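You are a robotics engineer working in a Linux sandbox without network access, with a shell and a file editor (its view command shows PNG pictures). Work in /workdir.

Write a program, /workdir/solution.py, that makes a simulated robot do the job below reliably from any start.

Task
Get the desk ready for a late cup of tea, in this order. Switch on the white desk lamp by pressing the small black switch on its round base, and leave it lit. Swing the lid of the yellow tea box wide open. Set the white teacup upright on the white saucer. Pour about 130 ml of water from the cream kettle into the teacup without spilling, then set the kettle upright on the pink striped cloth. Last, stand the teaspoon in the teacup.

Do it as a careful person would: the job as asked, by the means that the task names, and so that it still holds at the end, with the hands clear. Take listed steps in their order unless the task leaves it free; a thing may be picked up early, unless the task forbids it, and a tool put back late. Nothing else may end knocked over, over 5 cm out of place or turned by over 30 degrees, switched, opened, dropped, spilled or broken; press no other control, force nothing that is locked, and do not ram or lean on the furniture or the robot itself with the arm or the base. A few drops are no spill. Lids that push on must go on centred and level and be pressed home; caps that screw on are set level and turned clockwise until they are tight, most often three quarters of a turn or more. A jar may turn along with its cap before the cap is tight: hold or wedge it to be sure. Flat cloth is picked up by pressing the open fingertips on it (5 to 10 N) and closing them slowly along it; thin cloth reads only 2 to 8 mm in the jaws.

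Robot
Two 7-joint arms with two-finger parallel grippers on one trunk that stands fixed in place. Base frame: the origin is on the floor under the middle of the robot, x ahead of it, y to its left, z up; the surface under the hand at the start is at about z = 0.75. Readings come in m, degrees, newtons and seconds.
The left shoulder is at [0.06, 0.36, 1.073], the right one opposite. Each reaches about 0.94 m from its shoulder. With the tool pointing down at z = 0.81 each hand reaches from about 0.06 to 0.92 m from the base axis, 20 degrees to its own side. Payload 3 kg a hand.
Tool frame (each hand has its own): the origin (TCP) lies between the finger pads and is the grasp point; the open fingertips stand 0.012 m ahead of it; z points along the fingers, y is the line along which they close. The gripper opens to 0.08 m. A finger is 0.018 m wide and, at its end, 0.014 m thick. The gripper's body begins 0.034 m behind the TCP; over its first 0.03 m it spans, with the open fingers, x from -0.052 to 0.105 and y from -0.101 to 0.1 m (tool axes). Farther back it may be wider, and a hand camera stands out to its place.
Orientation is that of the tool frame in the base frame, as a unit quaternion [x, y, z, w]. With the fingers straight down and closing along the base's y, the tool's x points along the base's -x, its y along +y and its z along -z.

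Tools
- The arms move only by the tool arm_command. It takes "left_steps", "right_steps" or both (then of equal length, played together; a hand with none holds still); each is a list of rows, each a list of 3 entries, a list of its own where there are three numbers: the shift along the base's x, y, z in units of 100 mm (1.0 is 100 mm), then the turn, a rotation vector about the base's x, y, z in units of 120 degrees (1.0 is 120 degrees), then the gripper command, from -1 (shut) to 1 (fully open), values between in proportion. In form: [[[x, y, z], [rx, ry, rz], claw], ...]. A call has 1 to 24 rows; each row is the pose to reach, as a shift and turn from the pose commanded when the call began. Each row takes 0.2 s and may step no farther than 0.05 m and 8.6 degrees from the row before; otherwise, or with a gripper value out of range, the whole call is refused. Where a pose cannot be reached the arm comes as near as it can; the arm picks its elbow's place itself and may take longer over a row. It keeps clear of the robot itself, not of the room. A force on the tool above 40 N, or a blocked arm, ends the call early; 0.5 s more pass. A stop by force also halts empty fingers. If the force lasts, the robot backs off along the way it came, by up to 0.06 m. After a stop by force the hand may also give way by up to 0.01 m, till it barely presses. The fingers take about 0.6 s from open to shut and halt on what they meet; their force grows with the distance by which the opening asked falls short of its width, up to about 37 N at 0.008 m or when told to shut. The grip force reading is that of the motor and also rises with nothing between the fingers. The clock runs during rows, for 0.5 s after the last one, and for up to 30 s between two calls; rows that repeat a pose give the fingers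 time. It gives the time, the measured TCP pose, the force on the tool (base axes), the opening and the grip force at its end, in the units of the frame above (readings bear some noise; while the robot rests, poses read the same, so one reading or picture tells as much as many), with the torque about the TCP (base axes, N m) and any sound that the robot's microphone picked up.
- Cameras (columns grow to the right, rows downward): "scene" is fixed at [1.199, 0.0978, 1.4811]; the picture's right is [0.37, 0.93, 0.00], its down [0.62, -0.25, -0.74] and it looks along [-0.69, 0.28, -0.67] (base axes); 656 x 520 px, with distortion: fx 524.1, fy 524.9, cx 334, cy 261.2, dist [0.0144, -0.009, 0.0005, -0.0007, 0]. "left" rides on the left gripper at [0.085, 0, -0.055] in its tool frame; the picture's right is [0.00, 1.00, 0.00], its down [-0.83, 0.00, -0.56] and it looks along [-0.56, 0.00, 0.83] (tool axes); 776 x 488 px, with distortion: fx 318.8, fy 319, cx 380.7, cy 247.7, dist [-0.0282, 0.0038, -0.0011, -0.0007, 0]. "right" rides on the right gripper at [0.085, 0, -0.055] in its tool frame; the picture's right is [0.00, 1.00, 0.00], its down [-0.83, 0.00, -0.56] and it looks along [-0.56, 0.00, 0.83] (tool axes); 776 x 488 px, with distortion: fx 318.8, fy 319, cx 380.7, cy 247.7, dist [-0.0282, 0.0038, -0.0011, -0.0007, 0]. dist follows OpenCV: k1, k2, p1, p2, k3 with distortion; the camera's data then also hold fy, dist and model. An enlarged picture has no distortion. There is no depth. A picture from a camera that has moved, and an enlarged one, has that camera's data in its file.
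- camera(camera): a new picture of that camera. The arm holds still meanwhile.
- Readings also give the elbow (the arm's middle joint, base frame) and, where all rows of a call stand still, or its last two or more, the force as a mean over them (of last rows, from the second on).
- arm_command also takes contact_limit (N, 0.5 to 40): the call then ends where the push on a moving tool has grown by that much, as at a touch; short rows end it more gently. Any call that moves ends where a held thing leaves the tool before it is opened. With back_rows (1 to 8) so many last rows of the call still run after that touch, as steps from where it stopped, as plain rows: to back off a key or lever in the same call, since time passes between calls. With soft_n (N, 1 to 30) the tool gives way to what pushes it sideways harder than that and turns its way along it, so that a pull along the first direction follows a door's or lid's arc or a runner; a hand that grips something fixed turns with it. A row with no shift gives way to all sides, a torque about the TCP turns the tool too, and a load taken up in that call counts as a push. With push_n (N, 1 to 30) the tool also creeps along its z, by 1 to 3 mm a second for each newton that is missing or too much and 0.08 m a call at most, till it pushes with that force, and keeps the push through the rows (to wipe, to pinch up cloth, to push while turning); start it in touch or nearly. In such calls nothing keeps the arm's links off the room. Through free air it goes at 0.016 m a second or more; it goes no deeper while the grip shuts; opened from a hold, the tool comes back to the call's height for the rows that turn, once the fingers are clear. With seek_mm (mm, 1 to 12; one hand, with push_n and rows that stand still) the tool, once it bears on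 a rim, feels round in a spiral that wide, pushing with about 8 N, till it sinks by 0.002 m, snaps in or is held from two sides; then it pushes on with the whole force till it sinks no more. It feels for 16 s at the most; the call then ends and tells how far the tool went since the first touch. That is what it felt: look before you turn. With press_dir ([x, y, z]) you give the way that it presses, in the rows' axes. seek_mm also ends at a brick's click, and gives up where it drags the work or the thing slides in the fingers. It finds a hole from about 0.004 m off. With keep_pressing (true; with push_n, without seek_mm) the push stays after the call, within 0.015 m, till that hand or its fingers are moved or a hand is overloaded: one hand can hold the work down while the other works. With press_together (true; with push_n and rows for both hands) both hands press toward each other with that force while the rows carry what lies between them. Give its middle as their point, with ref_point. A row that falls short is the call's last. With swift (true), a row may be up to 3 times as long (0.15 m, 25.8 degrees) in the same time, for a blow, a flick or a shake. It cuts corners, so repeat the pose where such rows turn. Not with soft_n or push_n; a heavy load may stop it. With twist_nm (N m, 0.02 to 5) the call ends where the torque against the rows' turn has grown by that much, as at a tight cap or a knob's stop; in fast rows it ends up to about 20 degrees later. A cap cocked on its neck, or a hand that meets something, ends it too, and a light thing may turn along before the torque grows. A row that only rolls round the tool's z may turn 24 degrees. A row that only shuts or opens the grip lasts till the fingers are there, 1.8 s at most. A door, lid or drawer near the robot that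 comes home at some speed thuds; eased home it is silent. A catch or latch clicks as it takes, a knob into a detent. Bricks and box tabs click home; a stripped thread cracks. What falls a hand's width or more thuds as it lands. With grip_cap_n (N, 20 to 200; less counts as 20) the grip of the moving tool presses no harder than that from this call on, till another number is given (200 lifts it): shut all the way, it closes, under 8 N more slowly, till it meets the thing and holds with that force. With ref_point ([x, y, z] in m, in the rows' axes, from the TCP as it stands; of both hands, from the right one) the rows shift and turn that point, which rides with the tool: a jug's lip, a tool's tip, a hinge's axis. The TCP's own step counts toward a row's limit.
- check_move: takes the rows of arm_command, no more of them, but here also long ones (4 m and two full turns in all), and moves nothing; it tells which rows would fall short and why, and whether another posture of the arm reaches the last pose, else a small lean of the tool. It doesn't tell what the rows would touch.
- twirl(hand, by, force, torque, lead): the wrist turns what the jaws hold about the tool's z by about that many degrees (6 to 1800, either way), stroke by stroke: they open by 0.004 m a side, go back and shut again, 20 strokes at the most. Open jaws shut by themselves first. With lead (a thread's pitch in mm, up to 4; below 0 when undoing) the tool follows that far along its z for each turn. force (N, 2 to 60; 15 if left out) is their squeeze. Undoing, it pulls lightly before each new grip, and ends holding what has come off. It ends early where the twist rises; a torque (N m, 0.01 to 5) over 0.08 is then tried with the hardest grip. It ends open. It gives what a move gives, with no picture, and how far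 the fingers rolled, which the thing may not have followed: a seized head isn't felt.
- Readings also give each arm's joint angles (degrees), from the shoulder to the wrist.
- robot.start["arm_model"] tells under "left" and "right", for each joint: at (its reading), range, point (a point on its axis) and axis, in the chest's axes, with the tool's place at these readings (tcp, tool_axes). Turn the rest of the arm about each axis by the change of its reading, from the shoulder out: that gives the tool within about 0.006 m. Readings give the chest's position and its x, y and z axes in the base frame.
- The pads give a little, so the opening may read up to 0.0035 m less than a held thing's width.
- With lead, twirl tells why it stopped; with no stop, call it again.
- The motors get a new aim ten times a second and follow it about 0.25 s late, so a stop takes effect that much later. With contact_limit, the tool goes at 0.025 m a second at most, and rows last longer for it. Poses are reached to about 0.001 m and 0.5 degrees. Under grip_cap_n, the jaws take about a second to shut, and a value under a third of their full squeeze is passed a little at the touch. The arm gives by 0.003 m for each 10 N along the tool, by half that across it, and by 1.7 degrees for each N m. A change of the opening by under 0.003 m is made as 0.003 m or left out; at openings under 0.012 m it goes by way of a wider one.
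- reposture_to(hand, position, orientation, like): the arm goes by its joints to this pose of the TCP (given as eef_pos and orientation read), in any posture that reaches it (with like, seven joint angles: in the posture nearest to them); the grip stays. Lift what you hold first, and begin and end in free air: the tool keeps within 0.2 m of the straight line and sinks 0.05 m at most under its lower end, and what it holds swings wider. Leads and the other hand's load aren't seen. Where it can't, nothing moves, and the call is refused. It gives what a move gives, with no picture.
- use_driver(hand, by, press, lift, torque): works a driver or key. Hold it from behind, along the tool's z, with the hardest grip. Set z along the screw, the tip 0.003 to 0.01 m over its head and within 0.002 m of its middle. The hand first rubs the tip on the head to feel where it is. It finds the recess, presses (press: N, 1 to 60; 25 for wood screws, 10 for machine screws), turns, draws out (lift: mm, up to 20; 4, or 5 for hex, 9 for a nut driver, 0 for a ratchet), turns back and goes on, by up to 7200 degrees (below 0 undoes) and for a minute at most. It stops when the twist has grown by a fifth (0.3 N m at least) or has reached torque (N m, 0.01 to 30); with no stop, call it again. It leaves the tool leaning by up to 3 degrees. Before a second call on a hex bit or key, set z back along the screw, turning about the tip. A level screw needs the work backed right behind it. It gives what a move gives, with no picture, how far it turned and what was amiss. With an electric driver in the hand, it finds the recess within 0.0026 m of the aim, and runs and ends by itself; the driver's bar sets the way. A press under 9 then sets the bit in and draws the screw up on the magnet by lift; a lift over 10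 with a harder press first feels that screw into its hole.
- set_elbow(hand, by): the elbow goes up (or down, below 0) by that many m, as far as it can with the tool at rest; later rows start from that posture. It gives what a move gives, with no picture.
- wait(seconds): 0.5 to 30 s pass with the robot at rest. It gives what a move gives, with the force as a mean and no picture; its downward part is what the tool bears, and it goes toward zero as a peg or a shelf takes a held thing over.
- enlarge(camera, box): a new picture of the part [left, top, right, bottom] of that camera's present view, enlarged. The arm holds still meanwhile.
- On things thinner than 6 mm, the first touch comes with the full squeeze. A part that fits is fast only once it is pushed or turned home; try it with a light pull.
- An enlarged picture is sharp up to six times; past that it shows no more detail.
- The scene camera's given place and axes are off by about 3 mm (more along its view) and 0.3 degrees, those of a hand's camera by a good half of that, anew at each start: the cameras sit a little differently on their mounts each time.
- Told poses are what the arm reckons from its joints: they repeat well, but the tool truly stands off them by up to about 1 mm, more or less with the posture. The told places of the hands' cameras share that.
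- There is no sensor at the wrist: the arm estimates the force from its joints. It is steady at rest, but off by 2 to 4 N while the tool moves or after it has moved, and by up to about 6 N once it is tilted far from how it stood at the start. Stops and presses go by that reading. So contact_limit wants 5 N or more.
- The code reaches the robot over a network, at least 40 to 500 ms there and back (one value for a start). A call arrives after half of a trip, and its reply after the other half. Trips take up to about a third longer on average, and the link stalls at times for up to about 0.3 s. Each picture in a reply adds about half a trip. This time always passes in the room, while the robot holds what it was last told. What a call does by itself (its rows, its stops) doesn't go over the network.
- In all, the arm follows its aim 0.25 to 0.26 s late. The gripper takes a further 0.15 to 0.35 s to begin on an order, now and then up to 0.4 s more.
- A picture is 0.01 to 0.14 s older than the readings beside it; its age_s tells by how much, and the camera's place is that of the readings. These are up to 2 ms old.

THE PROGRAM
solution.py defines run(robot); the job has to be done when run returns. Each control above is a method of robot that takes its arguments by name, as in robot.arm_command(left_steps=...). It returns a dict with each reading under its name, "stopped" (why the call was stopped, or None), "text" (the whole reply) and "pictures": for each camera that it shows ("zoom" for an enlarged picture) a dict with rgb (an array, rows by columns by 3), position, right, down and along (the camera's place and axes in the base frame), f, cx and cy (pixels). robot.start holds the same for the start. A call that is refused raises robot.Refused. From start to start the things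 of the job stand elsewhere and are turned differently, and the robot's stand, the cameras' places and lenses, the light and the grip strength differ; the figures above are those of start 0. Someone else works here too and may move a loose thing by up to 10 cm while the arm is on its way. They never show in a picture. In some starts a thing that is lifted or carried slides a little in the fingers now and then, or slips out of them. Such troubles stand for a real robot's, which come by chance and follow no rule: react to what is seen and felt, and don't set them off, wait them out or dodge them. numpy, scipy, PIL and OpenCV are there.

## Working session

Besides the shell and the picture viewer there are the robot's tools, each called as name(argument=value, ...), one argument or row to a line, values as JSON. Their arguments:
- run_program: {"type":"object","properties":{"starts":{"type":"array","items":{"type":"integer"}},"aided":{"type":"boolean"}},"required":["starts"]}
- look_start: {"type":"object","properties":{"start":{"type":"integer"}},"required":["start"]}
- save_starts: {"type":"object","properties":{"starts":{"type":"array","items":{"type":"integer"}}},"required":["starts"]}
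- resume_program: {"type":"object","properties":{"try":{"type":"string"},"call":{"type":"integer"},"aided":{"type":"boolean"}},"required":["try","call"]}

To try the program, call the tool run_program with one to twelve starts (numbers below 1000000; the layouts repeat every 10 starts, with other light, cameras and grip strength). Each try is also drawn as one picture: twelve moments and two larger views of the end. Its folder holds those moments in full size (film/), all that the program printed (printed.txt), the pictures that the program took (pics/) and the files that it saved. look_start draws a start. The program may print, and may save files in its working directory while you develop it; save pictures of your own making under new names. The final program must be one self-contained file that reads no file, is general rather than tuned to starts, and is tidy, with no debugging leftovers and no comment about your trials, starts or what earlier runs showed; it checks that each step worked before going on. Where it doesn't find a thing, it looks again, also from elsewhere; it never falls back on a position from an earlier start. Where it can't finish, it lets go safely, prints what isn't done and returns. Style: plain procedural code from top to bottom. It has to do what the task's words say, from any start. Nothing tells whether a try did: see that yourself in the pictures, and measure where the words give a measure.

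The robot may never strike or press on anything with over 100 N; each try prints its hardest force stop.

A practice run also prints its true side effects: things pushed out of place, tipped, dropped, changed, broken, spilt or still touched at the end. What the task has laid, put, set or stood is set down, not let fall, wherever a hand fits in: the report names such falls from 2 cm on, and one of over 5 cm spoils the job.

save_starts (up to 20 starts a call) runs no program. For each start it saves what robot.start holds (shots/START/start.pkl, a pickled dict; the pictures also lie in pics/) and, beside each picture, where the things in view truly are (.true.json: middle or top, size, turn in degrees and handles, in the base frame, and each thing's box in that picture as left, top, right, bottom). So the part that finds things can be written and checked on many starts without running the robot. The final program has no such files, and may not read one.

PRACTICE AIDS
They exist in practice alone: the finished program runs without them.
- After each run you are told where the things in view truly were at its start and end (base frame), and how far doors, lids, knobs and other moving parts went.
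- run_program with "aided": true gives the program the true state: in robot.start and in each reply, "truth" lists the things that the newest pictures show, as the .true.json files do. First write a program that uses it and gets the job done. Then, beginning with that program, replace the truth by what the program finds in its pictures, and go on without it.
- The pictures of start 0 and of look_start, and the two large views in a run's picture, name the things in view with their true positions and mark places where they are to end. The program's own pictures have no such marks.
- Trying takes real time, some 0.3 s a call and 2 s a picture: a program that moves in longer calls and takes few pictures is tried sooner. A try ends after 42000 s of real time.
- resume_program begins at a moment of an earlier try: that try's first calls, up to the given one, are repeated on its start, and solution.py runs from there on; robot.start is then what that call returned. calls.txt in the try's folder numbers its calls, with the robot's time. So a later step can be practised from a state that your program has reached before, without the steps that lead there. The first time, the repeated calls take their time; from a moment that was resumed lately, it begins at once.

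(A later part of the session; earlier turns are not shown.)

```bash
cd /workdir && cat dev/src/m_hands.py dev/src/n_steps.py
```

```text
# ---------------------------------------------------------------- what the steps share

def camera_pose(eye, target, down):
    """The tool's pose that puts its camera at eye, looking at target, with this way down in the picture."""
    along = unit(target - eye)
    down = unit(down - along * (down @ along))
    axes = np.column_stack([np.cross(down, along), down, along]) @ CAMERA_AXES.T
    return eye - axes @ CAMERA_PLACE, axes


def lookouts(hand, eyes, target, cost):
    """Plans, best first, that point the hand's camera at target and leave the scene camera its view."""
    choices = []
    for eye in eyes:
        across = unit(np.cross(UP, target - eye) + 1e-6)
        choices += [dict(pose=camera_pose(eye, target, down), cost=cost(eye) + extra)
                    for down, extra in ((UP + 0.1 * np.cross(across, UP), 0), (across, 0.1), (-across, 0.1))]
    plans = open_plans(choices, hands=(hand,), seeds=6, floor=0.1)
    watched = np.array([target] + [pose[0] + 0.04 * UP for pose in state["things"].values()])
    for plan in plans:
        centres, radii = arm_balls(hand, plan["first"][None])
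        hidden = sight_gap(state["scene eye"][None], watched, centres[0], radii)[0].min(axis=1) < 0.05
        plan["cost"] += 0.3 * hidden[0] + 0.15 * hidden[1:].sum()
    return sorted(plans, key=worth, reverse=True)


def go_home(hand):
    """Take the arm high up on its own side, where its camera overlooks the desk."""
    arm = state[hand]
    if "home" not in arm:
        side = 1 if hand == "left" else -1
        known = [pose[0] for pose in state["things"].values()] or [np.array([0.55, 0, DESK])]
        eyes = [np.array([x, side * y, z]) for x in (0.15, 0.25, 0.35) for y in (0.5, 0.58, 0.66) for z in (1.3, 1.4)]
        plans = lookouts(hand, eyes, np.mean(known, axis=0), lambda eye: eye[0] - abs(eye[1]))
        if not plans:
            raise Failed(f"no resting place for the {hand} arm")
        arm["home"] = plans[0]["first"]
    if np.abs(posture(hand) - arm["home"]).max() > 0.1:
        travel(hand, arm["home"])


def seek(name):
    """Look for a thing from other places with a free hand, first where it was seen last. Tells whether it was found."""
    spots = [np.array([x, y, DESK]) for x, y in ((0.5, -0.25), (0.5, 0.15), (0.75, -0.1), (0.4, -0.55), (0.35, -0.05), (0.6, 0.4))]
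    spots = [state["things"][name][0]] * 2 + spots[:2] if name in state["things"] else spots
    used = []
    for spot in spots:
        eyes = [spot + point for point in np.vstack([ring(0.1, 0.42, 6), ring(0.27, 0.36, 10)])]
        balls = np.vstack([np.zeros((1, 4))] + [np.column_stack([centres[0], radii]) for centres, radii in
                                                (arm_balls(hand, posture(hand)[None]) for hand in HANDS if state[hand]["holds"])])

        def cost(eye):
            return 1 - unhidden(eye, spot + ring(0.05, 0.02, 8), balls, but=(name,)).mean() + sum(within(eye, 0.2)(old) for old in used)

        plans = [plan for hand in HANDS if not state[hand]["holds"] for plan in lookouts(hand, eyes, spot, cost)[:1]]
        for plan in sorted(plans, key=worth)[-1:]:
            travel(plan["hand"], plan["first"])
            view = look(plan["hand"])
            go_home(plan["hand"])
            used.append(view["eye"])
            if locate([view], name, thorough=True):
                return True
    return False


def survey(*needed):
    """Look round with all cameras. What is needed is searched for all over the desk, if need be from elsewhere."""
    take_stock([look(camera) for camera in ("scene", *HANDS)])
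    find(*needed)


def find(*names):
    for name in names:
        if not locate(state["views"], name, thorough=True) and not seek(name) and name not in state["things"]:
            raise Failed(f"the {name} is nowhere to be seen")


def best(plans, what):
    if not plans:
        raise Failed(f"no way to {what}")
    return plans[0]


def approach(name, planner, plans=None):
    """Take a hand to where its plan begins, and look at the thing from there and from each of the plan's stations.

    Gives the plan and a function that moves a planned pose along with where the thing turned out to be.
    """
    for _ in range(5):
        plan, thought = best(plans or planner(), f"get at the {name}"), state["things"][name]
        hand, way_back, plans = plan["hand"], [], None

        def follow_thing(pose):
            return joined(state["things"][name], joined(inverse(thought), pose))

        set_jaws(hand, plan["opening"])
        travel(hand, plan["first"])
        for station in [None, *plan.get("stations", ())]:
            if station is not None:
                way_back.insert(0, pose_of(hand))
                move(hand, follow_thing(station))
            if not look_closely(name, hand) or not near(follow_thing(plan["aim"]), plan["aim"], 0.02, np.radians(15)):
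                break
        else:
            return plan, follow_thing
        if way_back:
            move(hand, *way_back)
        go_home(hand)
        survey(name)
    raise Failed(f"the {name} was never where it had been seen")


def plan_grasp(name, grips, stations):
    """Plans that end with the open fingers round the thing.

    Each of the grips is a dict: the tool's pose in the thing's frame, a cost and perhaps the nudge that the
    closing fingers give the thing. A station lies so far back and up from the grip.
    """
    choices = []
    for option in grips:
        aim = joined(joined(state["things"][name], option.get("nudge", UNMOVED)), option["grip"])
        first, *others = [raised(backed(aim, back), up) for back, up in stations]
        choices.append(dict(option, pose=first, stations=others, aim=aim, opening=OPENINGS[name]))
    plans = open_plans(choices, seeds=max(16, 500 // len(choices)), opening=OPENINGS[name])
    return extend(plans, "in", lambda plan: [dict(way=[*plan["stations"], plan["aim"]])],
                  touching=(name,), floor=None, opening=OPENINGS[name])


def plan_carry(plans, name, leg, options, count=30, touching=()):
    """Add a leg with the thing in the hand; options(plan, its pose) lists dicts with the thing's stops."""
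    def tool_options(plan):
        return [{**option, leg + " stops": option["stops"], "way": [joined(stop, plan["grip"]) for stop in option["stops"]]}
                for option in options(plan, joined(plan["pose"], inverse(plan["grip"])))]

    return extend(plans, leg, tool_options, count, touching=touching, gone=(name,), floor=None,
                  opening=np.mean(WIDTHS[name]), load=lambda plan: load_of(name, plan["grip"]))


def plan_release(plans, name, touching=()):
    return extend(plans, "out", lambda plan: [dict(way=[backed(plan["pose"], 0.07)])],
                  touching=touching, gone=(name,), floor=None, opening=OPENINGS[name])


def plan_held(hand):
    return plan_from_here(hand, grip=state[hand]["grip"])


def grasp(name, planner, plans=None):
    """Take a thing in the fingers. Gives the plan and the function that fits its poses to the thing."""
    plan, follow_thing = approach(name, planner, plans)
    hand, aim = plan["hand"], follow_thing(plan["aim"])
    if name == "spoon":
        if glide(hand, raised(aim, -0.005), step=0.001, contact_limit=6):
            move(hand, raised(pose_of(hand), 0.0015))
    else:
        move(hand, aim, step=0.008, contact_limit=10)
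    if not WIDTHS[name][0] < set_jaws(hand, 0) < WIDTHS[name][1]:
        set_jaws(hand, OPENINGS[name])
        raise Failed(f"the fingers missed the {name}")
    grip = joined(inverse(joined(state["things"][name], plan.get("nudge", UNMOVED))), pose_of(hand))
    state[hand].update(holds=name, grip=grip, load=load_of(name, grip))
    state[hand]["trail"] = [held_pose(hand)]
    return plan, follow_thing


def check_hold(hand):
    """Make sure that the thing is still in the fingers. Tells whether it sits in them as before."""
    arm = state[hand]
    name = arm["holds"]
    if not WIDTHS[name][0] < reading(hand, "width") < WIDTHS[name][1]:
        arm["trail"] = []
        raise Failed(f"the {name} slipped out of the fingers")
    return name not in SLIPS or not look_at_load(hand)


def held_pose(hand):
    return joined(pose_of(hand), inverse(state[hand]["grip"]))


def carry(hand, *poses, **options):
    """Take what the hand holds through these poses of its own, on a way that has to be free."""
    move(hand, *[joined(pose, state[hand]["grip"]) for pose in poses], **options)
    state[hand]["trail"] += poses


def carry_watchfully(hand, stops, **options):
    """Carry in stages, with a check of the hold after each. Tells whether it got through without a slip."""
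    way = through([held_pose(hand), *stops], 0.02, 0.12)
    for stage in np.array_split(np.arange(len(way)), (len(way) + 4) // 5):
        carry(hand, *way[stage[0]:stage[-1] + 1], **options)
        if not check_hold(hand):
            return False
    return True


def lower(hand, pose, spare=0.008):
    """Let what the hand holds down on to its pose, or that much deeper, until it touches."""
    glide(hand, raised(joined(pose, state[hand]["grip"]), -spare), step=0.0015, contact_limit=6)


def let_go(hand):
    """Open the fingers and draw them back."""
    arm = state[hand]
    name = arm["holds"]
    keep(name, held_pose(hand))
    arm.update(holds=None, load=np.zeros((0, 4)), trail=[])
    set_jaws(hand, OPENINGS[name], rows=5)
    move(hand, backed(pose_of(hand), 0.07), step=0.008)


def withdraw(hand):
    """After a failed attempt: put back what the hand holds, the way it came, and take the hand clear."""
    arm = state[hand]
    if arm["holds"]:
        if arm["trail"]:
            glide(hand, *[joined(pose, arm["grip"]) for pose in arm["trail"][::-1]], step=0.008, angle=0.04, contact_limit=20)
        let_go(hand)
    elif room(hand, posture(hand)[None])[0] < 0.015:
        glide(hand, backed(pose_of(hand), 0.06), step=0.008, contact_limit=15)
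    go_home(hand)


def plan_shift(name, grasps, goals, ways, planner, least):
    """Plans to set a thing at one of the goals, where the planner finds more ease than least.

    ways(pose, goal) lists dicts with the thing's stops.
    """
    was, chosen = state["things"][name], []
    for goal in goals:
        plans = plan_release(plan_carry(grasps, name, "shift", lambda plan, pose: ways(pose, goal)), name)
        if plans:
            state["things"][name] = goal
            ease = min(plans[0]["ease"] + 0.3, max([plan["ease"] for plan in planner()], default=0))
            state["things"][name] = was
            if ease > least + 0.1:
                least, chosen = ease, plans
        if least > 0.6:
            break
    return chosen


def make_room(planner, name, shift_planner, wanted):
    """The planner's plans; while they have less ease than wanted, the named thing is shifted first."""
    plans = planner()
    for _ in range(2):
        ease = plans[0]["ease"] if plans else 0
        shifts = shift_planner(ease) if ease < wanted and name in state["things"] else []
        if not shifts:
            break
        plan, follow_thing = grasp(name, lambda: shift_planner(0), shifts)
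        hand, stops = plan["hand"], [follow_thing(stop) for stop in plan["shift stops"]]
        if name == "kettle":
            carry(hand, *stops, step=0.008, angle=0.06, rest=2)
        else:
            carry(hand, *stops[:-1], raised(stops[-1], 0.008), step=0.012, angle=0.08)
            check_hold(hand)
            lower(hand, stops[-1], spare=0.005)
        let_go(hand)
        seen = look_closely(name, hand)
        go_home(hand)
        if not seen:
            survey(name)
        plans = planner()
    return plans


# ---------------------------------------------------------------- the lamp

def plan_lamp():
    """Press with the shut fingers or, for more reach, with the lower finger of the open hand."""
    switch, plans = placed(SWITCH, state["things"]["lamp"]), []
    for opening, leans, rolls in ((0, (0, 15, 30, 42, 52), (0, 160, 180, 200)), (0.08, (45, 52, 60), (160, 175, 185, 200))):
        choices = []
        for lean, turn, roll in np.radians(list(product(leans, range(0, 360, 15), rolls))):
            fingers = heading(turn) * np.sin(lean) - UP * np.cos(lean)
            axes = spin(fingers, roll) @ tool_axes(fingers, heading(turn + np.pi / 2))
            low = -np.clip(axes[2, :2] / 0.3, -1, 1)
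            corner = [0.007 * low[0], np.sign(low[1]) * 0.047 + 0.003 * low[1] if opening else 0.009 * low[1], 0.012]
            aim = switch - axes @ corner, axes
            choices.append(dict(pose=raised(backed(aim, 0.06), 0.015), aim=aim, opening=opening, cost=0.35 * lean + opening))
        plans += extend(open_plans(choices, count=400, seeds=12, opening=opening, floor=0.03), "press",
                        lambda plan: [dict(way=[raised(plan["aim"], 0.01), raised(plan["aim"], -0.004)])],
                        touching=("lamp base",), floor=None, opening=opening)
    return best_plans(plans, 1)


def switch_on_lamp():
    find("lamp")
    if "darkness" not in state:
        note_darkness()
    plan, follow_thing = approach("lamp", plan_lamp)
    hand, aim = plan["hand"], follow_thing(plan["aim"])
    start = pose_of(hand)
    move(hand, raised(aim, 0.009), step=0.012)
    glide(hand, raised(aim, -0.018), step=0.0015, contact_limit=(14, 24, 32, 32)[state["attempt"]])
    move(hand, raised(aim, 0.012), start, step=0.012)
    go_home(hand)


# ---------------------------------------------------------------- the tea box

def lid_way(lean, side, push):
    """In the box's frame: tool poses that hook the lid's edge with the fingertips and swing it back."""
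    axes = tool_axes([-np.sin(lean), 0, -np.cos(lean)], np.array([0, 1.0, 0]))
    corner = axes @ [0.008, 0, 0.011]
    way = [(0.037, 0.039), (0.03 - push, 0.039), (0.03 - push, 0.048)]
    for angle in np.radians(np.arange(10, 115, 13)):
        radius = np.interp(angle, np.radians([0, 30, 60, 114]), [0.06, 0.055, 0.052, 0.045])
        way.append((HINGE[0] - push + radius * np.cos(angle - 0.03), HINGE[2] + radius * np.sin(angle - 0.03)))
    way += [(-0.03, 0.105), (0, 0.14)]
    return [(np.array([x, side, z]) - corner, axes) for x, z in way]


def plan_lid():
    choices = []
    for lean in np.radians([12, 20, 30, 40, 48]):
        for side in (0, -0.012, 0.012):
            way = [joined(state["things"]["box"], pose) for pose in lid_way(lean, side, 0.004)]
            choices.append(dict(pose=raised(backed(way[0], 0.03), 0.04), aim=way[1], swing=way, opening=0,
                                cost=abs(lean - 0.75) + 25 * abs(side)))
    return extend(open_plans(choices, seeds=40, opening=0, gone=("lid",)), "swing", lambda plan: [dict(way=plan["swing"])],
                  touching=("box",), gone=("lid",), floor=None, opening=0)


def open_tea_box():
    find("box")
    plan, follow_thing = approach("box", plan_lid, make_room(plan_lid, "cup", plan_cup_shift, 0.05))
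    hand, way = plan["hand"], [follow_thing(pose) for pose in plan["swing"]]
    state["lid open"] = True
    move(hand, way[0], step=0.008, contact_limit=10)
    glide(hand, way[1], step=0.002, contact_limit=6)
    move(hand, *way[2:-2], step=0.003, rest=2, contact_limit=15)
    move(hand, *way[-2:], step=0.01)
    state["lid angle"] = lid_angle(hand)
    go_home(hand)


# ---------------------------------------------------------------- the cup

def plan_cup_grasp():
    """Grips from above on the cup's wall, away from its handle."""
    grips = [dict(grip=(heading(turn) * 0.04 + UP * 0.044, tool_axes(-UP - 0.14 * heading(turn), side * heading(turn))),
                  cost=0.1 * max(0, np.cos(turn))) for turn, side in product(np.radians(range(60, 301, 20)), (1, -1))]
    return plan_grasp("cup", grips, ((0.078, 0), (0.037, 0)))


def plan_cup_shift(least):
    """Plans that set the cup a little farther from the tea box."""
    cup, goals = state["things"]["cup"], []
    for distance, turn in product((0.05, 0.09), np.radians([0, 40, -40, 80, -80])):
        goal = standing(cup[0] + distance * heading(bearing(cup[0] - state["things"]["box"][0]) + turn), yaw_of(cup))
        if desk_is_bare([point for point in placed(ring(0.04, 0, 10), goal) if np.linalg.norm(point - cup[0]) > 0.05]):
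            goals.append(goal)
    return plan_shift("cup", plan_cup_grasp(), goals, lambda pose, goal: [dict(stops=[raised(pose, 0.02), raised(goal, 0.02), goal])],
                      plan_lid, least)


def plan_cup_way(plans):
    """Add the way on to the saucer: low over the desk, straight or round what stands between."""
    goal = state["things"]["saucer"][0]

    def over(plan, cup):
        yaw, aside, found = yaw_of(cup), np.cross(UP, unit(goal - cup[0] + 1e-6)), []
        to_kettle = unit(state["things"].get("kettle", cup)[0] - goal + 1e-6)
        for height, detour, turn in product((0.04, 0.125), (0, -0.06, 0.06, -0.13, 0.13), (0, -0.7, 0.7, -1.5, 1.5)):
            stops = [standing(cup[0], yaw, height), standing((cup[0] + goal) / 2 + detour * aside, yaw + turn / 2, height),
                     standing(goal, yaw + turn, height), standing(goal, yaw + turn, 0.04)]
            crowding = max(0, heading(yaw + turn) @ to_kettle - 0.3)
            found.append(dict(stops=stops, cost=5 * height + abs(detour) + 0.1 * abs(turn) + 0.6 * crowding))
        return found

    plans = plan_carry(plans, "cup", "over", over, touching=("saucer",))
    plans = plan_carry(plans, "cup", "on", lambda plan, cup: [dict(stops=[raised(cup, WELL - 0.04)])], touching=("saucer",))
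    return plan_release(plans, "cup", touching=("saucer",))


def stands_on(name, under, distance):
    things = state["things"]
    return name in things and under in things and within(things[under][0], distance)(things[name][0])


def set_cup_on_saucer():
    find("cup", "saucer")
    hand = grasp("cup", lambda: plan_cup_way(plan_cup_grasp()))[0]["hand"]
    state["free spots"].append(state["things"]["cup"][0])
    carry(hand, raised(held_pose(hand), 0.015), step=0.005)
    check_hold(hand)
    for _ in range(6):
        survey("saucer")
        stops = best(plan_cup_way(plan_held(hand)), "carry the cup to the saucer")["over stops"]
        if (carry_watchfully(hand, stops, step=0.012, angle=0.06) and look_closely("saucer", hand)
                and within(stops[-1][0], 0.02)(state["things"]["saucer"][0])):
            break
    else:
        raise Failed("the cup could not be brought over the saucer")
    seat = standing(state["things"]["saucer"][0], yaw_of(held_pose(hand)), WELL)
    carry(hand, raised(seat, 0.02), raised(seat, 0.008), step=0.006)
    lower(hand, seat)
    let_go(hand)
    look_closely("saucer", hand)
    look_closely("cup", hand)
    go_home(hand)
```

```bash
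cd /workdir && cat dev/src/o_kettle.py dev/src/p_pour.py dev/src/q_spoon.py dev/src/z_main.py
```

```text
# ---------------------------------------------------------------- the kettle

# The fingers hold the full kettle only near its balance, so it is rocked on to its toe and
# carried tipped forward, well short of where it pours.
CARRY_TILT = np.radians(46)
CARRY_HEIGHT = 0.055
# The spout is held this high over the cup's foot and this far short of its middle.
SPOUT_HEIGHT = 0.071
SPOUT_BACK = 0.016


def kettle_grips():
    """Grips on the upright of the handle, from either side, closing in the handle's plane."""
    bar, grips = unit([-0.055, 0, 1]), []
    for side in (1, -1):
        for pitch, skew in np.radians([(0, 20), (0, 30), (15, 23), (30, 26)]):
            level = side * np.array([0, 1.0, 0]) * np.cos(skew) - np.cross([0, 1, 0], bar) * np.sin(skew)
            fingers = level * np.cos(pitch) - bar * np.sin(pitch)
            for camera_up in (1, -1) if pitch == 0 else (1,):
                axes = tool_axes(fingers, camera_up * np.cross(level, bar))
                grips.append(dict(grip=(np.array([0.125, 0, 0.14]) - 0.003 * fingers, axes),
                                  cost=0.3 * pitch + (skew - 0.35) + 0.15 * (camera_up < 0)))
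    return grips


def carry_stops(kettle, goal, turn, rise):
    """The kettle's poses from where it hangs until its toe is at goal, turned, and arching by rise."""
    toe, yaw = placed(TOE, kettle), yaw_of(kettle)
    return [tipped(TOE, toe + part * (goal - toe) + rise * min(1, 3 * part, 3 - 3 * part) * UP, yaw + part * turn, CARRY_TILT)
            for part in np.linspace(0, 1, 7)[1:]]


def pouring(yaw, tilt, clearance):
    """The kettle's pose with its spout over the cup, as low as the cup and the toe's clearance allow."""
    cup = state["things"]["cup"][0]
    over_toe = (spin([0, 1, 0], -tilt) @ (SPOUT - TOE))[2] + 0.008
    height = max(DESK + clearance + over_toe, cup[2] + SPOUT_HEIGHT)
    return tipped(SPOUT, np.r_[cup[:2], height] + SPOUT_BACK * heading(yaw), yaw, tilt)


def plan_kettle():
    return plan_lift(plan_grasp("kettle", kettle_grips(), ((0.1, 0.04), (0.06, 0), (0.03, 0))))


def plan_lift(plans):
    def options(plan, kettle):
        toe, yaw, found = placed(TOE, kettle), yaw_of(kettle), []
        for turn in np.radians([0, -25, 25, -50, 50]):
            stops = [tipped(TOE, toe, yaw + turn * np.clip(1.5 * part - 0.3, 0, 1), CARRY_TILT * part)
                     for part in np.linspace(0, 1, 7)[1:]]
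            found.append(dict(stops=stops + [raised(stops[-1], CARRY_HEIGHT)], cost=0.4 * abs(turn)))
        return found

    return (plan_rest if state["poured"] else plan_pour)(plan_carry(plans, "kettle", "lift", options, count=20))


def plan_pour(plans):
    def over(plan, kettle):
        found = []
        for turn in np.radians(np.arange(-200, 201, 20)):
            yaw = yaw_of(kettle) + turn
            goal = placed(TOE, pouring(yaw, CARRY_TILT, CARRY_HEIGHT))
            found += [dict(stops=carry_stops(kettle, goal, turn, rise), cost=0.05 * abs(turn) + 2 * rise) for rise in (0, 0.07)]
        return found

    def tilting(plan, kettle):
        yaw = yaw_of(kettle)
        clearance = 0.014 if desk_is_bare(placed(ring(0.05, 0, 8, (0.17, 0)), standing(state["things"]["cup"][0], yaw))) else 0.044
        stops = [pouring(yaw, tilt, clearance) for tilt in np.radians([46, 55, 65, 75, 84, 65, 46])]
        return [dict(stops=stops + [kettle], clearance=clearance, cost=5 * clearance)]

    plans = plan_carry(plans, "kettle", "over", over, count=100)
    return plan_rest(plan_carry(plans, "kettle", "pour", tilting, count=20, touching=("cup",)))


def plan_rest(plans):
    cloth = state["things"]["cloth"][0] + 0.005 * UP

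    def over(plan, kettle):
        found = []
        for turn in np.radians(np.arange(-160, 161, 20)):
            goal = placed(TOE, standing(cloth, yaw_of(kettle) + turn, CARRY_HEIGHT))
            handle = cloth + 0.11 * heading(yaw_of(kettle) + turn)
            crowding = sum(max(0, 0.25 - np.linalg.norm(handle - state["things"][name][0])) for name in ("spoon", "cup")
                           if name in state["things"])
            found += [dict(stops=carry_stops(kettle, goal, turn, rise), cost=0.05 * abs(turn) + 2 * (rise + crowding))
                      for rise in (0, 0.07)]
        return found

    def landing(plan, kettle):
        toe = np.r_[placed(TOE, kettle)[:2], cloth[2]]
        return [dict(stops=[tipped(TOE, toe, yaw_of(kettle), tilt) for tilt in np.linspace(CARRY_TILT, 0, 6)])]

    plans = plan_carry(plan_carry(plans, "kettle", "rest", over, count=100), "kettle", "land", landing)
    return plan_release(plans, "kettle")


def plan_kettle_turn(least):
    """Plans that turn the kettle where it stands, by the top of its handle."""
    kettle, grips = state["things"]["kettle"], []
    for lean, roll, side in product(np.radians([0, 15, 30]), np.radians([0, -22, 22]), (1, -1)):
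        axes = spin([1, 0, 0], roll) @ tool_axes([-np.sin(lean), 0, -np.cos(lean)], np.array([0, side, 0.0]))
        grips.append(dict(grip=(np.array([0.088, 0, 0.181]) - 0.002 * axes[:, 2], axes), cost=0.2 * lean + 0.4 * abs(roll)))
    goals = [standing(kettle[0], yaw_of(kettle) + turn) for turn in np.radians([35, -35, 65, -65, 95, -95, 125, -125, 160, -160])]

    def ways(pose, goal):
        turn = wrap(yaw_of(goal) - yaw_of(pose))
        return [dict(stops=[standing(goal[0], yaw_of(pose) + part * turn) for part in np.linspace(0, 1, 13)[1:]])]

    return plan_shift("kettle", plan_grasp("kettle", grips, ((0.07, 0), (0.03, 0))), goals, ways, plan_kettle, least)


def lift_kettle():
    plan, follow_thing = grasp("kettle", plan_kettle, make_room(plan_kettle, "kettle", plan_kettle_turn, 0.45))
    state["free spots"].append(state["things"]["kettle"][0])
    carry(plan["hand"], *[follow_thing(stop) for stop in plan["lift stops"]], step=0.012, angle=0.045, rest=2)
    check_hold(plan["hand"])
    return plan["hand"]


def bring_kettle(hand, name, planner, leg):
    """Carry the kettle to the cup or the cloth. Gives the plan by which it got there."""
    for _ in range(6):
        survey(name)
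        plan, place = best(planner(plan_held(hand)), f"bring the kettle to the {name}"), state["things"][name][0]
        if carry_watchfully(hand, plan[leg + " stops"], step=0.014, angle=0.06, rest=2):
            survey()
            if within(place, 0.015)(state["things"][name][0]):
                return plan
    raise Failed(f"the kettle could not be brought to the {name}")


def fill_cup(hand):
    plan = bring_kettle(hand, "cup", plan_pour, "over")
    if not stands_on("cup", "saucer", 0.02):
        raise Failed("the cup no longer stands on the saucer")
    camera, cup = post_watcher(hand, plan), state["things"]["cup"][0]
    if camera in HANDS and not (look_closely("cup", camera) and within(cup, 0.02)(state["things"]["cup"][0])):
        raise Failed("the cup is not where it was seen")
    pour(hand, plan, camera)
    carry(hand, *plan["pour stops"][-2:], step=0.01, angle=0.05)
    go_home(other_hand(hand))
    check_hold(hand)


def set_kettle_on_cloth(hand):
    landing = bring_kettle(hand, "cloth", plan_rest, "rest")["land stops"]
    carry(hand, raised(landing[0], 0.012), step=0.008, angle=0.03)
    lower(hand, landing[0], spare=0.012)
    toe, yaw = placed(TOE, held_pose(hand)), yaw_of(landing[0])
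    carry(hand, *[tipped(TOE, toe, yaw, tilt) for tilt in np.linspace(CARRY_TILT, 0.05, 8)[1:]], step=0.012, angle=0.045)
    carry(hand, tipped(TOE, toe, yaw, 0), angle=0.015, rest=2)
    let_go(hand)
    look_closely("kettle", hand)
    go_home(hand)


def pour_and_rest():
    find("kettle", *(() if state["poured"] else ("cup", "cloth")))
    hand = lift_kettle()
    if not state["poured"]:
        fill_cup(hand)
    set_kettle_on_cloth(hand)


# ---------------------------------------------------------------- pouring

WATER = 130
# The inside of the cup: heights over its foot, and radii.
INSIDE = np.array([(4, 16), (7, 22), (10, 26.5), (20, 33.2), (30, 37), (45, 39.2), (62, 40.5)]) / 1000
HEIGHTS = np.arange(0.004, 0.06, 0.0005)


def millilitres(level):
    heights = np.linspace(INSIDE[0, 0], level, 60)
    return 1e6 * np.pi * np.mean(np.interp(heights, *INSIDE.T) ** 2) * (level - heights[0])


def far_wall(eye, cup):
    """Points, by height and direction, on the cup's inside across from the eye, and which of them show over the rim."""
    across = np.array([heading(bearing(cup - eye) + turn) for turn in np.linspace(-1.2, 1.2, 30)])
    wall = cup + HEIGHTS[:, None, None] * UP + np.interp(HEIGHTS, *INSIDE.T)[:, None, None] * across
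    rays = eye - wall
    at_rim = wall + rays * ((cup[2] + INSIDE[-1, 0] - wall[..., 2]) / rays[..., 2])[..., None]
    return wall, within(cup, 0.039)(at_rim) | (HEIGHTS > 0.05)[:, None]


def post_watcher(hand, plan):
    """Give the free hand's camera a view into the cup, past the pouring kettle. Gives the camera that is to watch."""
    free, cup = other_hand(hand), state["things"]["cup"][0]
    track = follow(hand, posture(hand)[None], [[pose_of(hand), *plan["pour"][:5]]])[0][0, ::-3]
    centres, radii = arm_balls(hand, track)
    centres, radii, is_load = centres.reshape(-1, 3), np.tile(radii, len(track)), np.tile(np.arange(len(radii))[::-1] < len(LOADS["kettle"]), len(track))
    arm, kettles = np.column_stack([centres, radii])[~is_load], [(SHAPES["kettle"], stop) for stop in plan["pour stops"][3:5]]

    def cost(eye):
        wall = far_wall(eye, cup)[0][45:100:9].reshape(-1, 3)
        hidden = 1 - unhidden(eye, wall, arm, kettles, but=("cup", "kettle")).mean()
        return 2 * hidden + np.linalg.norm(eye - cup) + abs(unit(eye - cup)[2] - 0.7)

    eyes = [cup + distance * (np.cos(rise) * heading(turn) + np.sin(rise) * UP)
            for distance, rise, turn in product((0.35, 0.47, 0.6), np.radians([42, 55]), np.radians(range(0, 360, 20)))]
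    eyes = sorted([eye for eye in eyes if np.linalg.norm(eye - state[free]["points"][0]) < 0.85], key=cost)[:40]
    for post in lookouts(free, eyes, cup + 0.04 * UP, cost):
        own_centres, own_radii = arm_balls(free, post["first"][None])
        if ball_gap(own_centres[0], own_radii, centres, radii) > 0.03 and find_route(free, post["first"]):
            travel(free, post["first"])
            return free
    return "scene"


def watch_cup(camera, box, cup):
    """Where an enlarged picture shows the cup, and how much water. The wall looks bluer below the water line."""
    view = view_of(state["robot"].enlarge(camera=camera, box=box)["pictures"]["zoom"], camera)
    for shift in (0.001, 0.004, 0.008, 0.012):
        sighting = settled([view], "cup", cup, shift, 0.03)
        if sighting["match"] > 0.5:
            break
    else:
        raise Failed("the cup is not to be seen under the spout")
    cup = sighting["poses"][0]
    wall, shown = far_wall(view["eye"], cup[0])
    shown &= in_sight(view, wall.reshape(-1, 3), but=("cup",)).reshape(shown.shape)
    warm = cv2.remap(view["tones"], pixels(view, wall).astype(np.float32), None, cv2.INTER_LINEAR) @ [0, 1, -1]
    shown = shown[6:] & shown[:-6]
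    steps = (np.clip(warm[6:] - warm[:-6], -0.15, 0.15) * shown).sum(axis=1) / np.maximum(shown.sum(axis=1), 8)
    if steps.max() < 0.035:
        return cup, 0.0
    weights = np.maximum(steps - 0.4 * steps.max(), 0) * (np.abs(np.arange(len(steps)) - steps.argmax()) < 12)
    return cup, millilitres(np.average(HEIGHTS[3:-3], weights=weights))


def tip_kettle(hand, axes, clearance, rest=0):
    """Turn the tool to these axes, and keep the spout over the cup however the kettle now sits in the fingers."""
    kettle = joined((np.zeros(3), axes), inverse(state[hand]["grip"]))
    wanted = pouring(yaw_of(kettle), np.arctan2(kettle[1][2, 0], kettle[1][2, 2]), clearance)
    move(hand, (placed(SPOUT, wanted) - placed(SPOUT, kettle), axes), step=0.025, angle=0.11, rest=rest)


def pour(hand, plan, camera):
    """Tip the kettle little by little while the camera watches the water rise, then top up if need be."""
    yaw, clearance, grip, cup = yaw_of(plan["over stops"][-1]), plan["clearance"], state[hand]["grip"], state["things"]["cup"]
    corners = pixels(look(camera), placed(np.vstack([ring(0.06, height, 12) for height in (0, 0.08)]), cup))
    box = [int(side) for side in (*np.maximum(corners.min(axis=0), 0), *corners.max(axis=0))]
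    cup, amount = watch_cup(camera, box, cup)

    def tip(degrees, rest=0):
        tip_kettle(hand, pouring(yaw, np.radians(degrees), clearance)[1] @ grip[1], clearance, rest)

    tilt = 50.0
    for _ in range(3):
        if amount > WATER - 12:
            break
        times, amounts = [], []
        try:
            while True:
                tip(tilt)
                times.append(state["readings"]["clock"])
                cup, seen = watch_cup(camera, box, cup)
                amount = seen or amount
                amounts.append(amount)
                period = np.median(np.diff(times)) if len(times) > 1 else 2
                flow = max(0, np.polyfit(np.subtract(times, times[0])[-3:], amounts[-3:], 1)[0]) if len(times) > 2 else 0
                lacking = WATER - amount - flow * 0.7 * period
                if lacking < 2 + flow * period / 2:
                    break
                if len(times) % 4 == 2 and lacking > 40:
                    check_hold(hand)
                if not amount:
                    tilt += np.interp(tilt, [58, 66], [3, 1])
                elif seen:
                    tilt += np.clip(0.13 * (np.clip(lacking / 4, 4.5, 12) - flow), 0, 1)
                if tilt > 92 or len(times) > 70:
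                    raise Failed("too little water comes out of the kettle")
        finally:
            tip(max(tilt - 12, 46), rest=6)
        cup, seen = watch_cup(camera, box, cup)
        amount = seen or amount
    if amount < WATER - 20:
        raise Failed(f"the cup holds {amount:.0f} ml only")
    state["poured"] = amount


# ---------------------------------------------------------------- the spoon

def plan_spoon_grasp(kinds):
    """Grips from above on the spoon's handle. Fingers that stand askew turn the spoon as they close.

    A kind is a side (1 has the camera over the handle, -1 over the bowl) and the fingers' lean towards the bowl.
    """
    grips, spot = [], np.array([-0.024, 0, 0])
    for skew in np.radians([0, 22, -22, 42, -42]):
        nudge = spot - spin(UP, skew) @ spot, spin(UP, skew)
        if skew and not desk_is_bare(placed(ring(0.015, 0, 8, (0.055, 0)), joined(state["things"]["spoon"], nudge))):
            continue
        for side, lean in kinds:
            lean = np.radians(lean)
            axes = tool_axes([np.sin(lean), 0, -np.cos(lean)], np.array([0, side, 0.0]))
            place = spot + (0.001 + 0.009 * abs(np.sin(lean))) * UP - 0.012 * axes[:, 2]
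            grips.append(dict(grip=(place, axes), nudge=nudge, cost=0.5 * abs(lean - 0.2) + 1.2 * abs(skew)))
    return plan_grasp("spoon", grips, ((0.07, 0), (0.02, 0)))


def spoon_in_cup(yaw, pitch, height=0.0):
    """The spoon's pose with its tip on the cup's floor and its handle raised by pitch."""
    return tipped(SPOON_TIP, state["things"]["cup"][0] + (0.009 + height) * UP + 0.006 * heading(yaw), yaw, -pitch)


def plan_spoon():
    return plan_spoon_way(plan_spoon_grasp([(1, 0), (1, 12), (1, 22), (-1, 22), (-1, 30)]))


def plan_spoon_way(plans):
    def over(plan, spoon):
        tip, yaw, found = placed(SPOON_TIP, spoon), yaw_of(spoon), []
        for turn, height in product(np.radians(range(-180, 181, 20)), (0.1, 0.17)):
            above = spoon_in_cup(yaw + turn, np.radians(58), 0.08)
            goal = placed(SPOON_TIP, above)
            stops = [tipped(SPOON_TIP, np.r_[(tip + part * (goal - tip))[:2], DESK + height], yaw + part * turn, -part * np.radians(58))
                     for part in np.linspace(0, 1, 5)]
            found.append(dict(stops=stops + [above], cost=0.05 * abs(turn) + 2 * height))
        return found

    def into(plan, spoon):
        return [dict(stops=[spoon_in_cup(yaw_of(spoon), np.radians(pitch)) for pitch in (58, 54)])]

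    plans = plan_carry(plan_carry(plans, "spoon", "over", over), "spoon", "into", into, touching=("cup", "saucer"))
    return plan_release(plans, "spoon", touching=("cup",))


def plan_spoon_shift(least):
    """Plans that lay the spoon where the kettle or the cup stood."""
    def ways(spoon, goal):
        middle = (spoon[0] + goal[0]) / 2
        aside, yaw = np.cross(UP, unit(goal[0] - spoon[0] + 1e-6)), yaw_of(spoon) + wrap(yaw_of(goal) - yaw_of(spoon)) / 2
        return [dict(stops=[raised(spoon, height), standing(middle + detour * aside, yaw, height), raised(goal, height), goal], cost=height)
                for height, detour in ((0.09, 0), (0.09, 0.12), (0.09, -0.12), (0.25, 0))]

    goals = [standing(spot, yaw_of(state["things"]["spoon"]) + turn)
             for turn in np.radians([0, 45, -45, 90, -90, 135, -135, 179]) for spot in state["free spots"][::-1]]
    grasps = plan_spoon_grasp([(side, side * lean) for side in (1, -1) for lean in (-30, -15, 0, 12, 22)])
    return plan_shift("spoon", grasps, goals, ways, plan_spoon, least)


def stand_spoon_in_cup():
    find("spoon", "cup")
    hand = grasp("spoon", plan_spoon, make_room(plan_spoon, "spoon", plan_spoon_shift, 0.25))[0]["hand"]
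    carry(hand, raised(held_pose(hand), 0.015), step=0.005)
    check_hold(hand)
    for _ in range(4):
        survey("cup")
        stops, cup = best(plan_spoon_way(plan_held(hand)), "bring the spoon to the cup")["over stops"], state["things"]["cup"][0]
        carry_watchfully(hand, stops, step=0.015, angle=0.08)
        survey()
        if within(cup, 0.015)(state["things"]["cup"][0]):
            break
    else:
        raise Failed("the cup was never where it had been seen")
    yaw = yaw_of(stops[-1])
    carry(hand, *[spoon_in_cup(yaw, np.radians(58), height) for height in (0.08, 0.012)], step=0.008)
    carry(hand, spoon_in_cup(yaw, np.radians(54)), step=0.003, angle=0.02, rest=2)
    let_go(hand)
    state["spoon stands"] = spoon_stands(hand)
    go_home(hand)


# ---------------------------------------------------------------- the job

# Each step: what it is to bring about, how that is checked, and how it is done.
STEPS = [
    ("switch on the lamp", lambda: "darkness" in state and lamp_is_lit(), switch_on_lamp),
    ("open the tea box", lambda: state["lid angle"] > np.radians(90), open_tea_box),
    ("set the cup on the saucer", lambda: stands_on("cup", "saucer", 0.02 if state["poured"] else 0.01), set_cup_on_saucer),
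    ("pour the water", lambda: state["poured"], pour_and_rest),
    ("set the kettle on the cloth", lambda: stands_on("kettle", "cloth", 0.035), pour_and_rest),
    ("stand the spoon in the cup", lambda: state["spoon stands"], stand_spoon_in_cup)]
ATTEMPTS = 4


def begin(robot):
    """Learn the arms and cameras, take the hands out of the way and find the things."""
    state.update({"robot": robot, "random": np.random.default_rng(0), "doubt": 0, "things": {}, "exact": {},
                  "misses": {name: [] for name in THINGS}, "free spots": [], "lid open": False, "lid angle": 0, "poured": 0,
                  "spoon stands": False, "scene eye": np.array(robot.start["pictures"]["scene"]["position"])})
    learn_arms(note(robot.start))
    for hand in HANDS:
        learn_mount(view_of(robot.start["pictures"][hand], hand))
    take_stock([view_of(picture, camera) for camera, picture in robot.start["pictures"].items()])
    clear_hands()
    state["things"].clear()
    survey()
    for name in THINGS:
        if name not in state["things"]:
            seek(name)


def clear_hands():
    """Put down what is held and take both hands out of the way, the free one first."""
    for hand in sorted(HANDS, key=lambda hand: bool(state[hand]["holds"])):
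        try:
            withdraw(hand)
        except (Failed, state["robot"].Refused) as trouble:
            print(f"The {hand} hand could not be taken clear: {trouble}.")


def run(robot):
    begin(robot)
    attempts = {words: 0 for words, _, _ in STEPS}
    while True:
        undone = [(words, work) for words, is_done, work in STEPS if not is_done()]
        if not undone or attempts[undone[0][0]] == ATTEMPTS:
            break
        words, work = undone[0]
        state.update(attempt=attempts[words], doubt=0.15 * attempts[words])
        attempts[words] += 1
        try:
            work()
        except (Failed, robot.Refused) as trouble:
            print(f"Trouble while trying to {words}: {trouble}.")
            clear_hands()
        survey()
    if undone:
        print("Not done: " + "; ".join(words for words, _ in undone) + ".")
    else:
        print(f"The desk is ready; the cup holds about {state['poured']:.0f} ml.")
```

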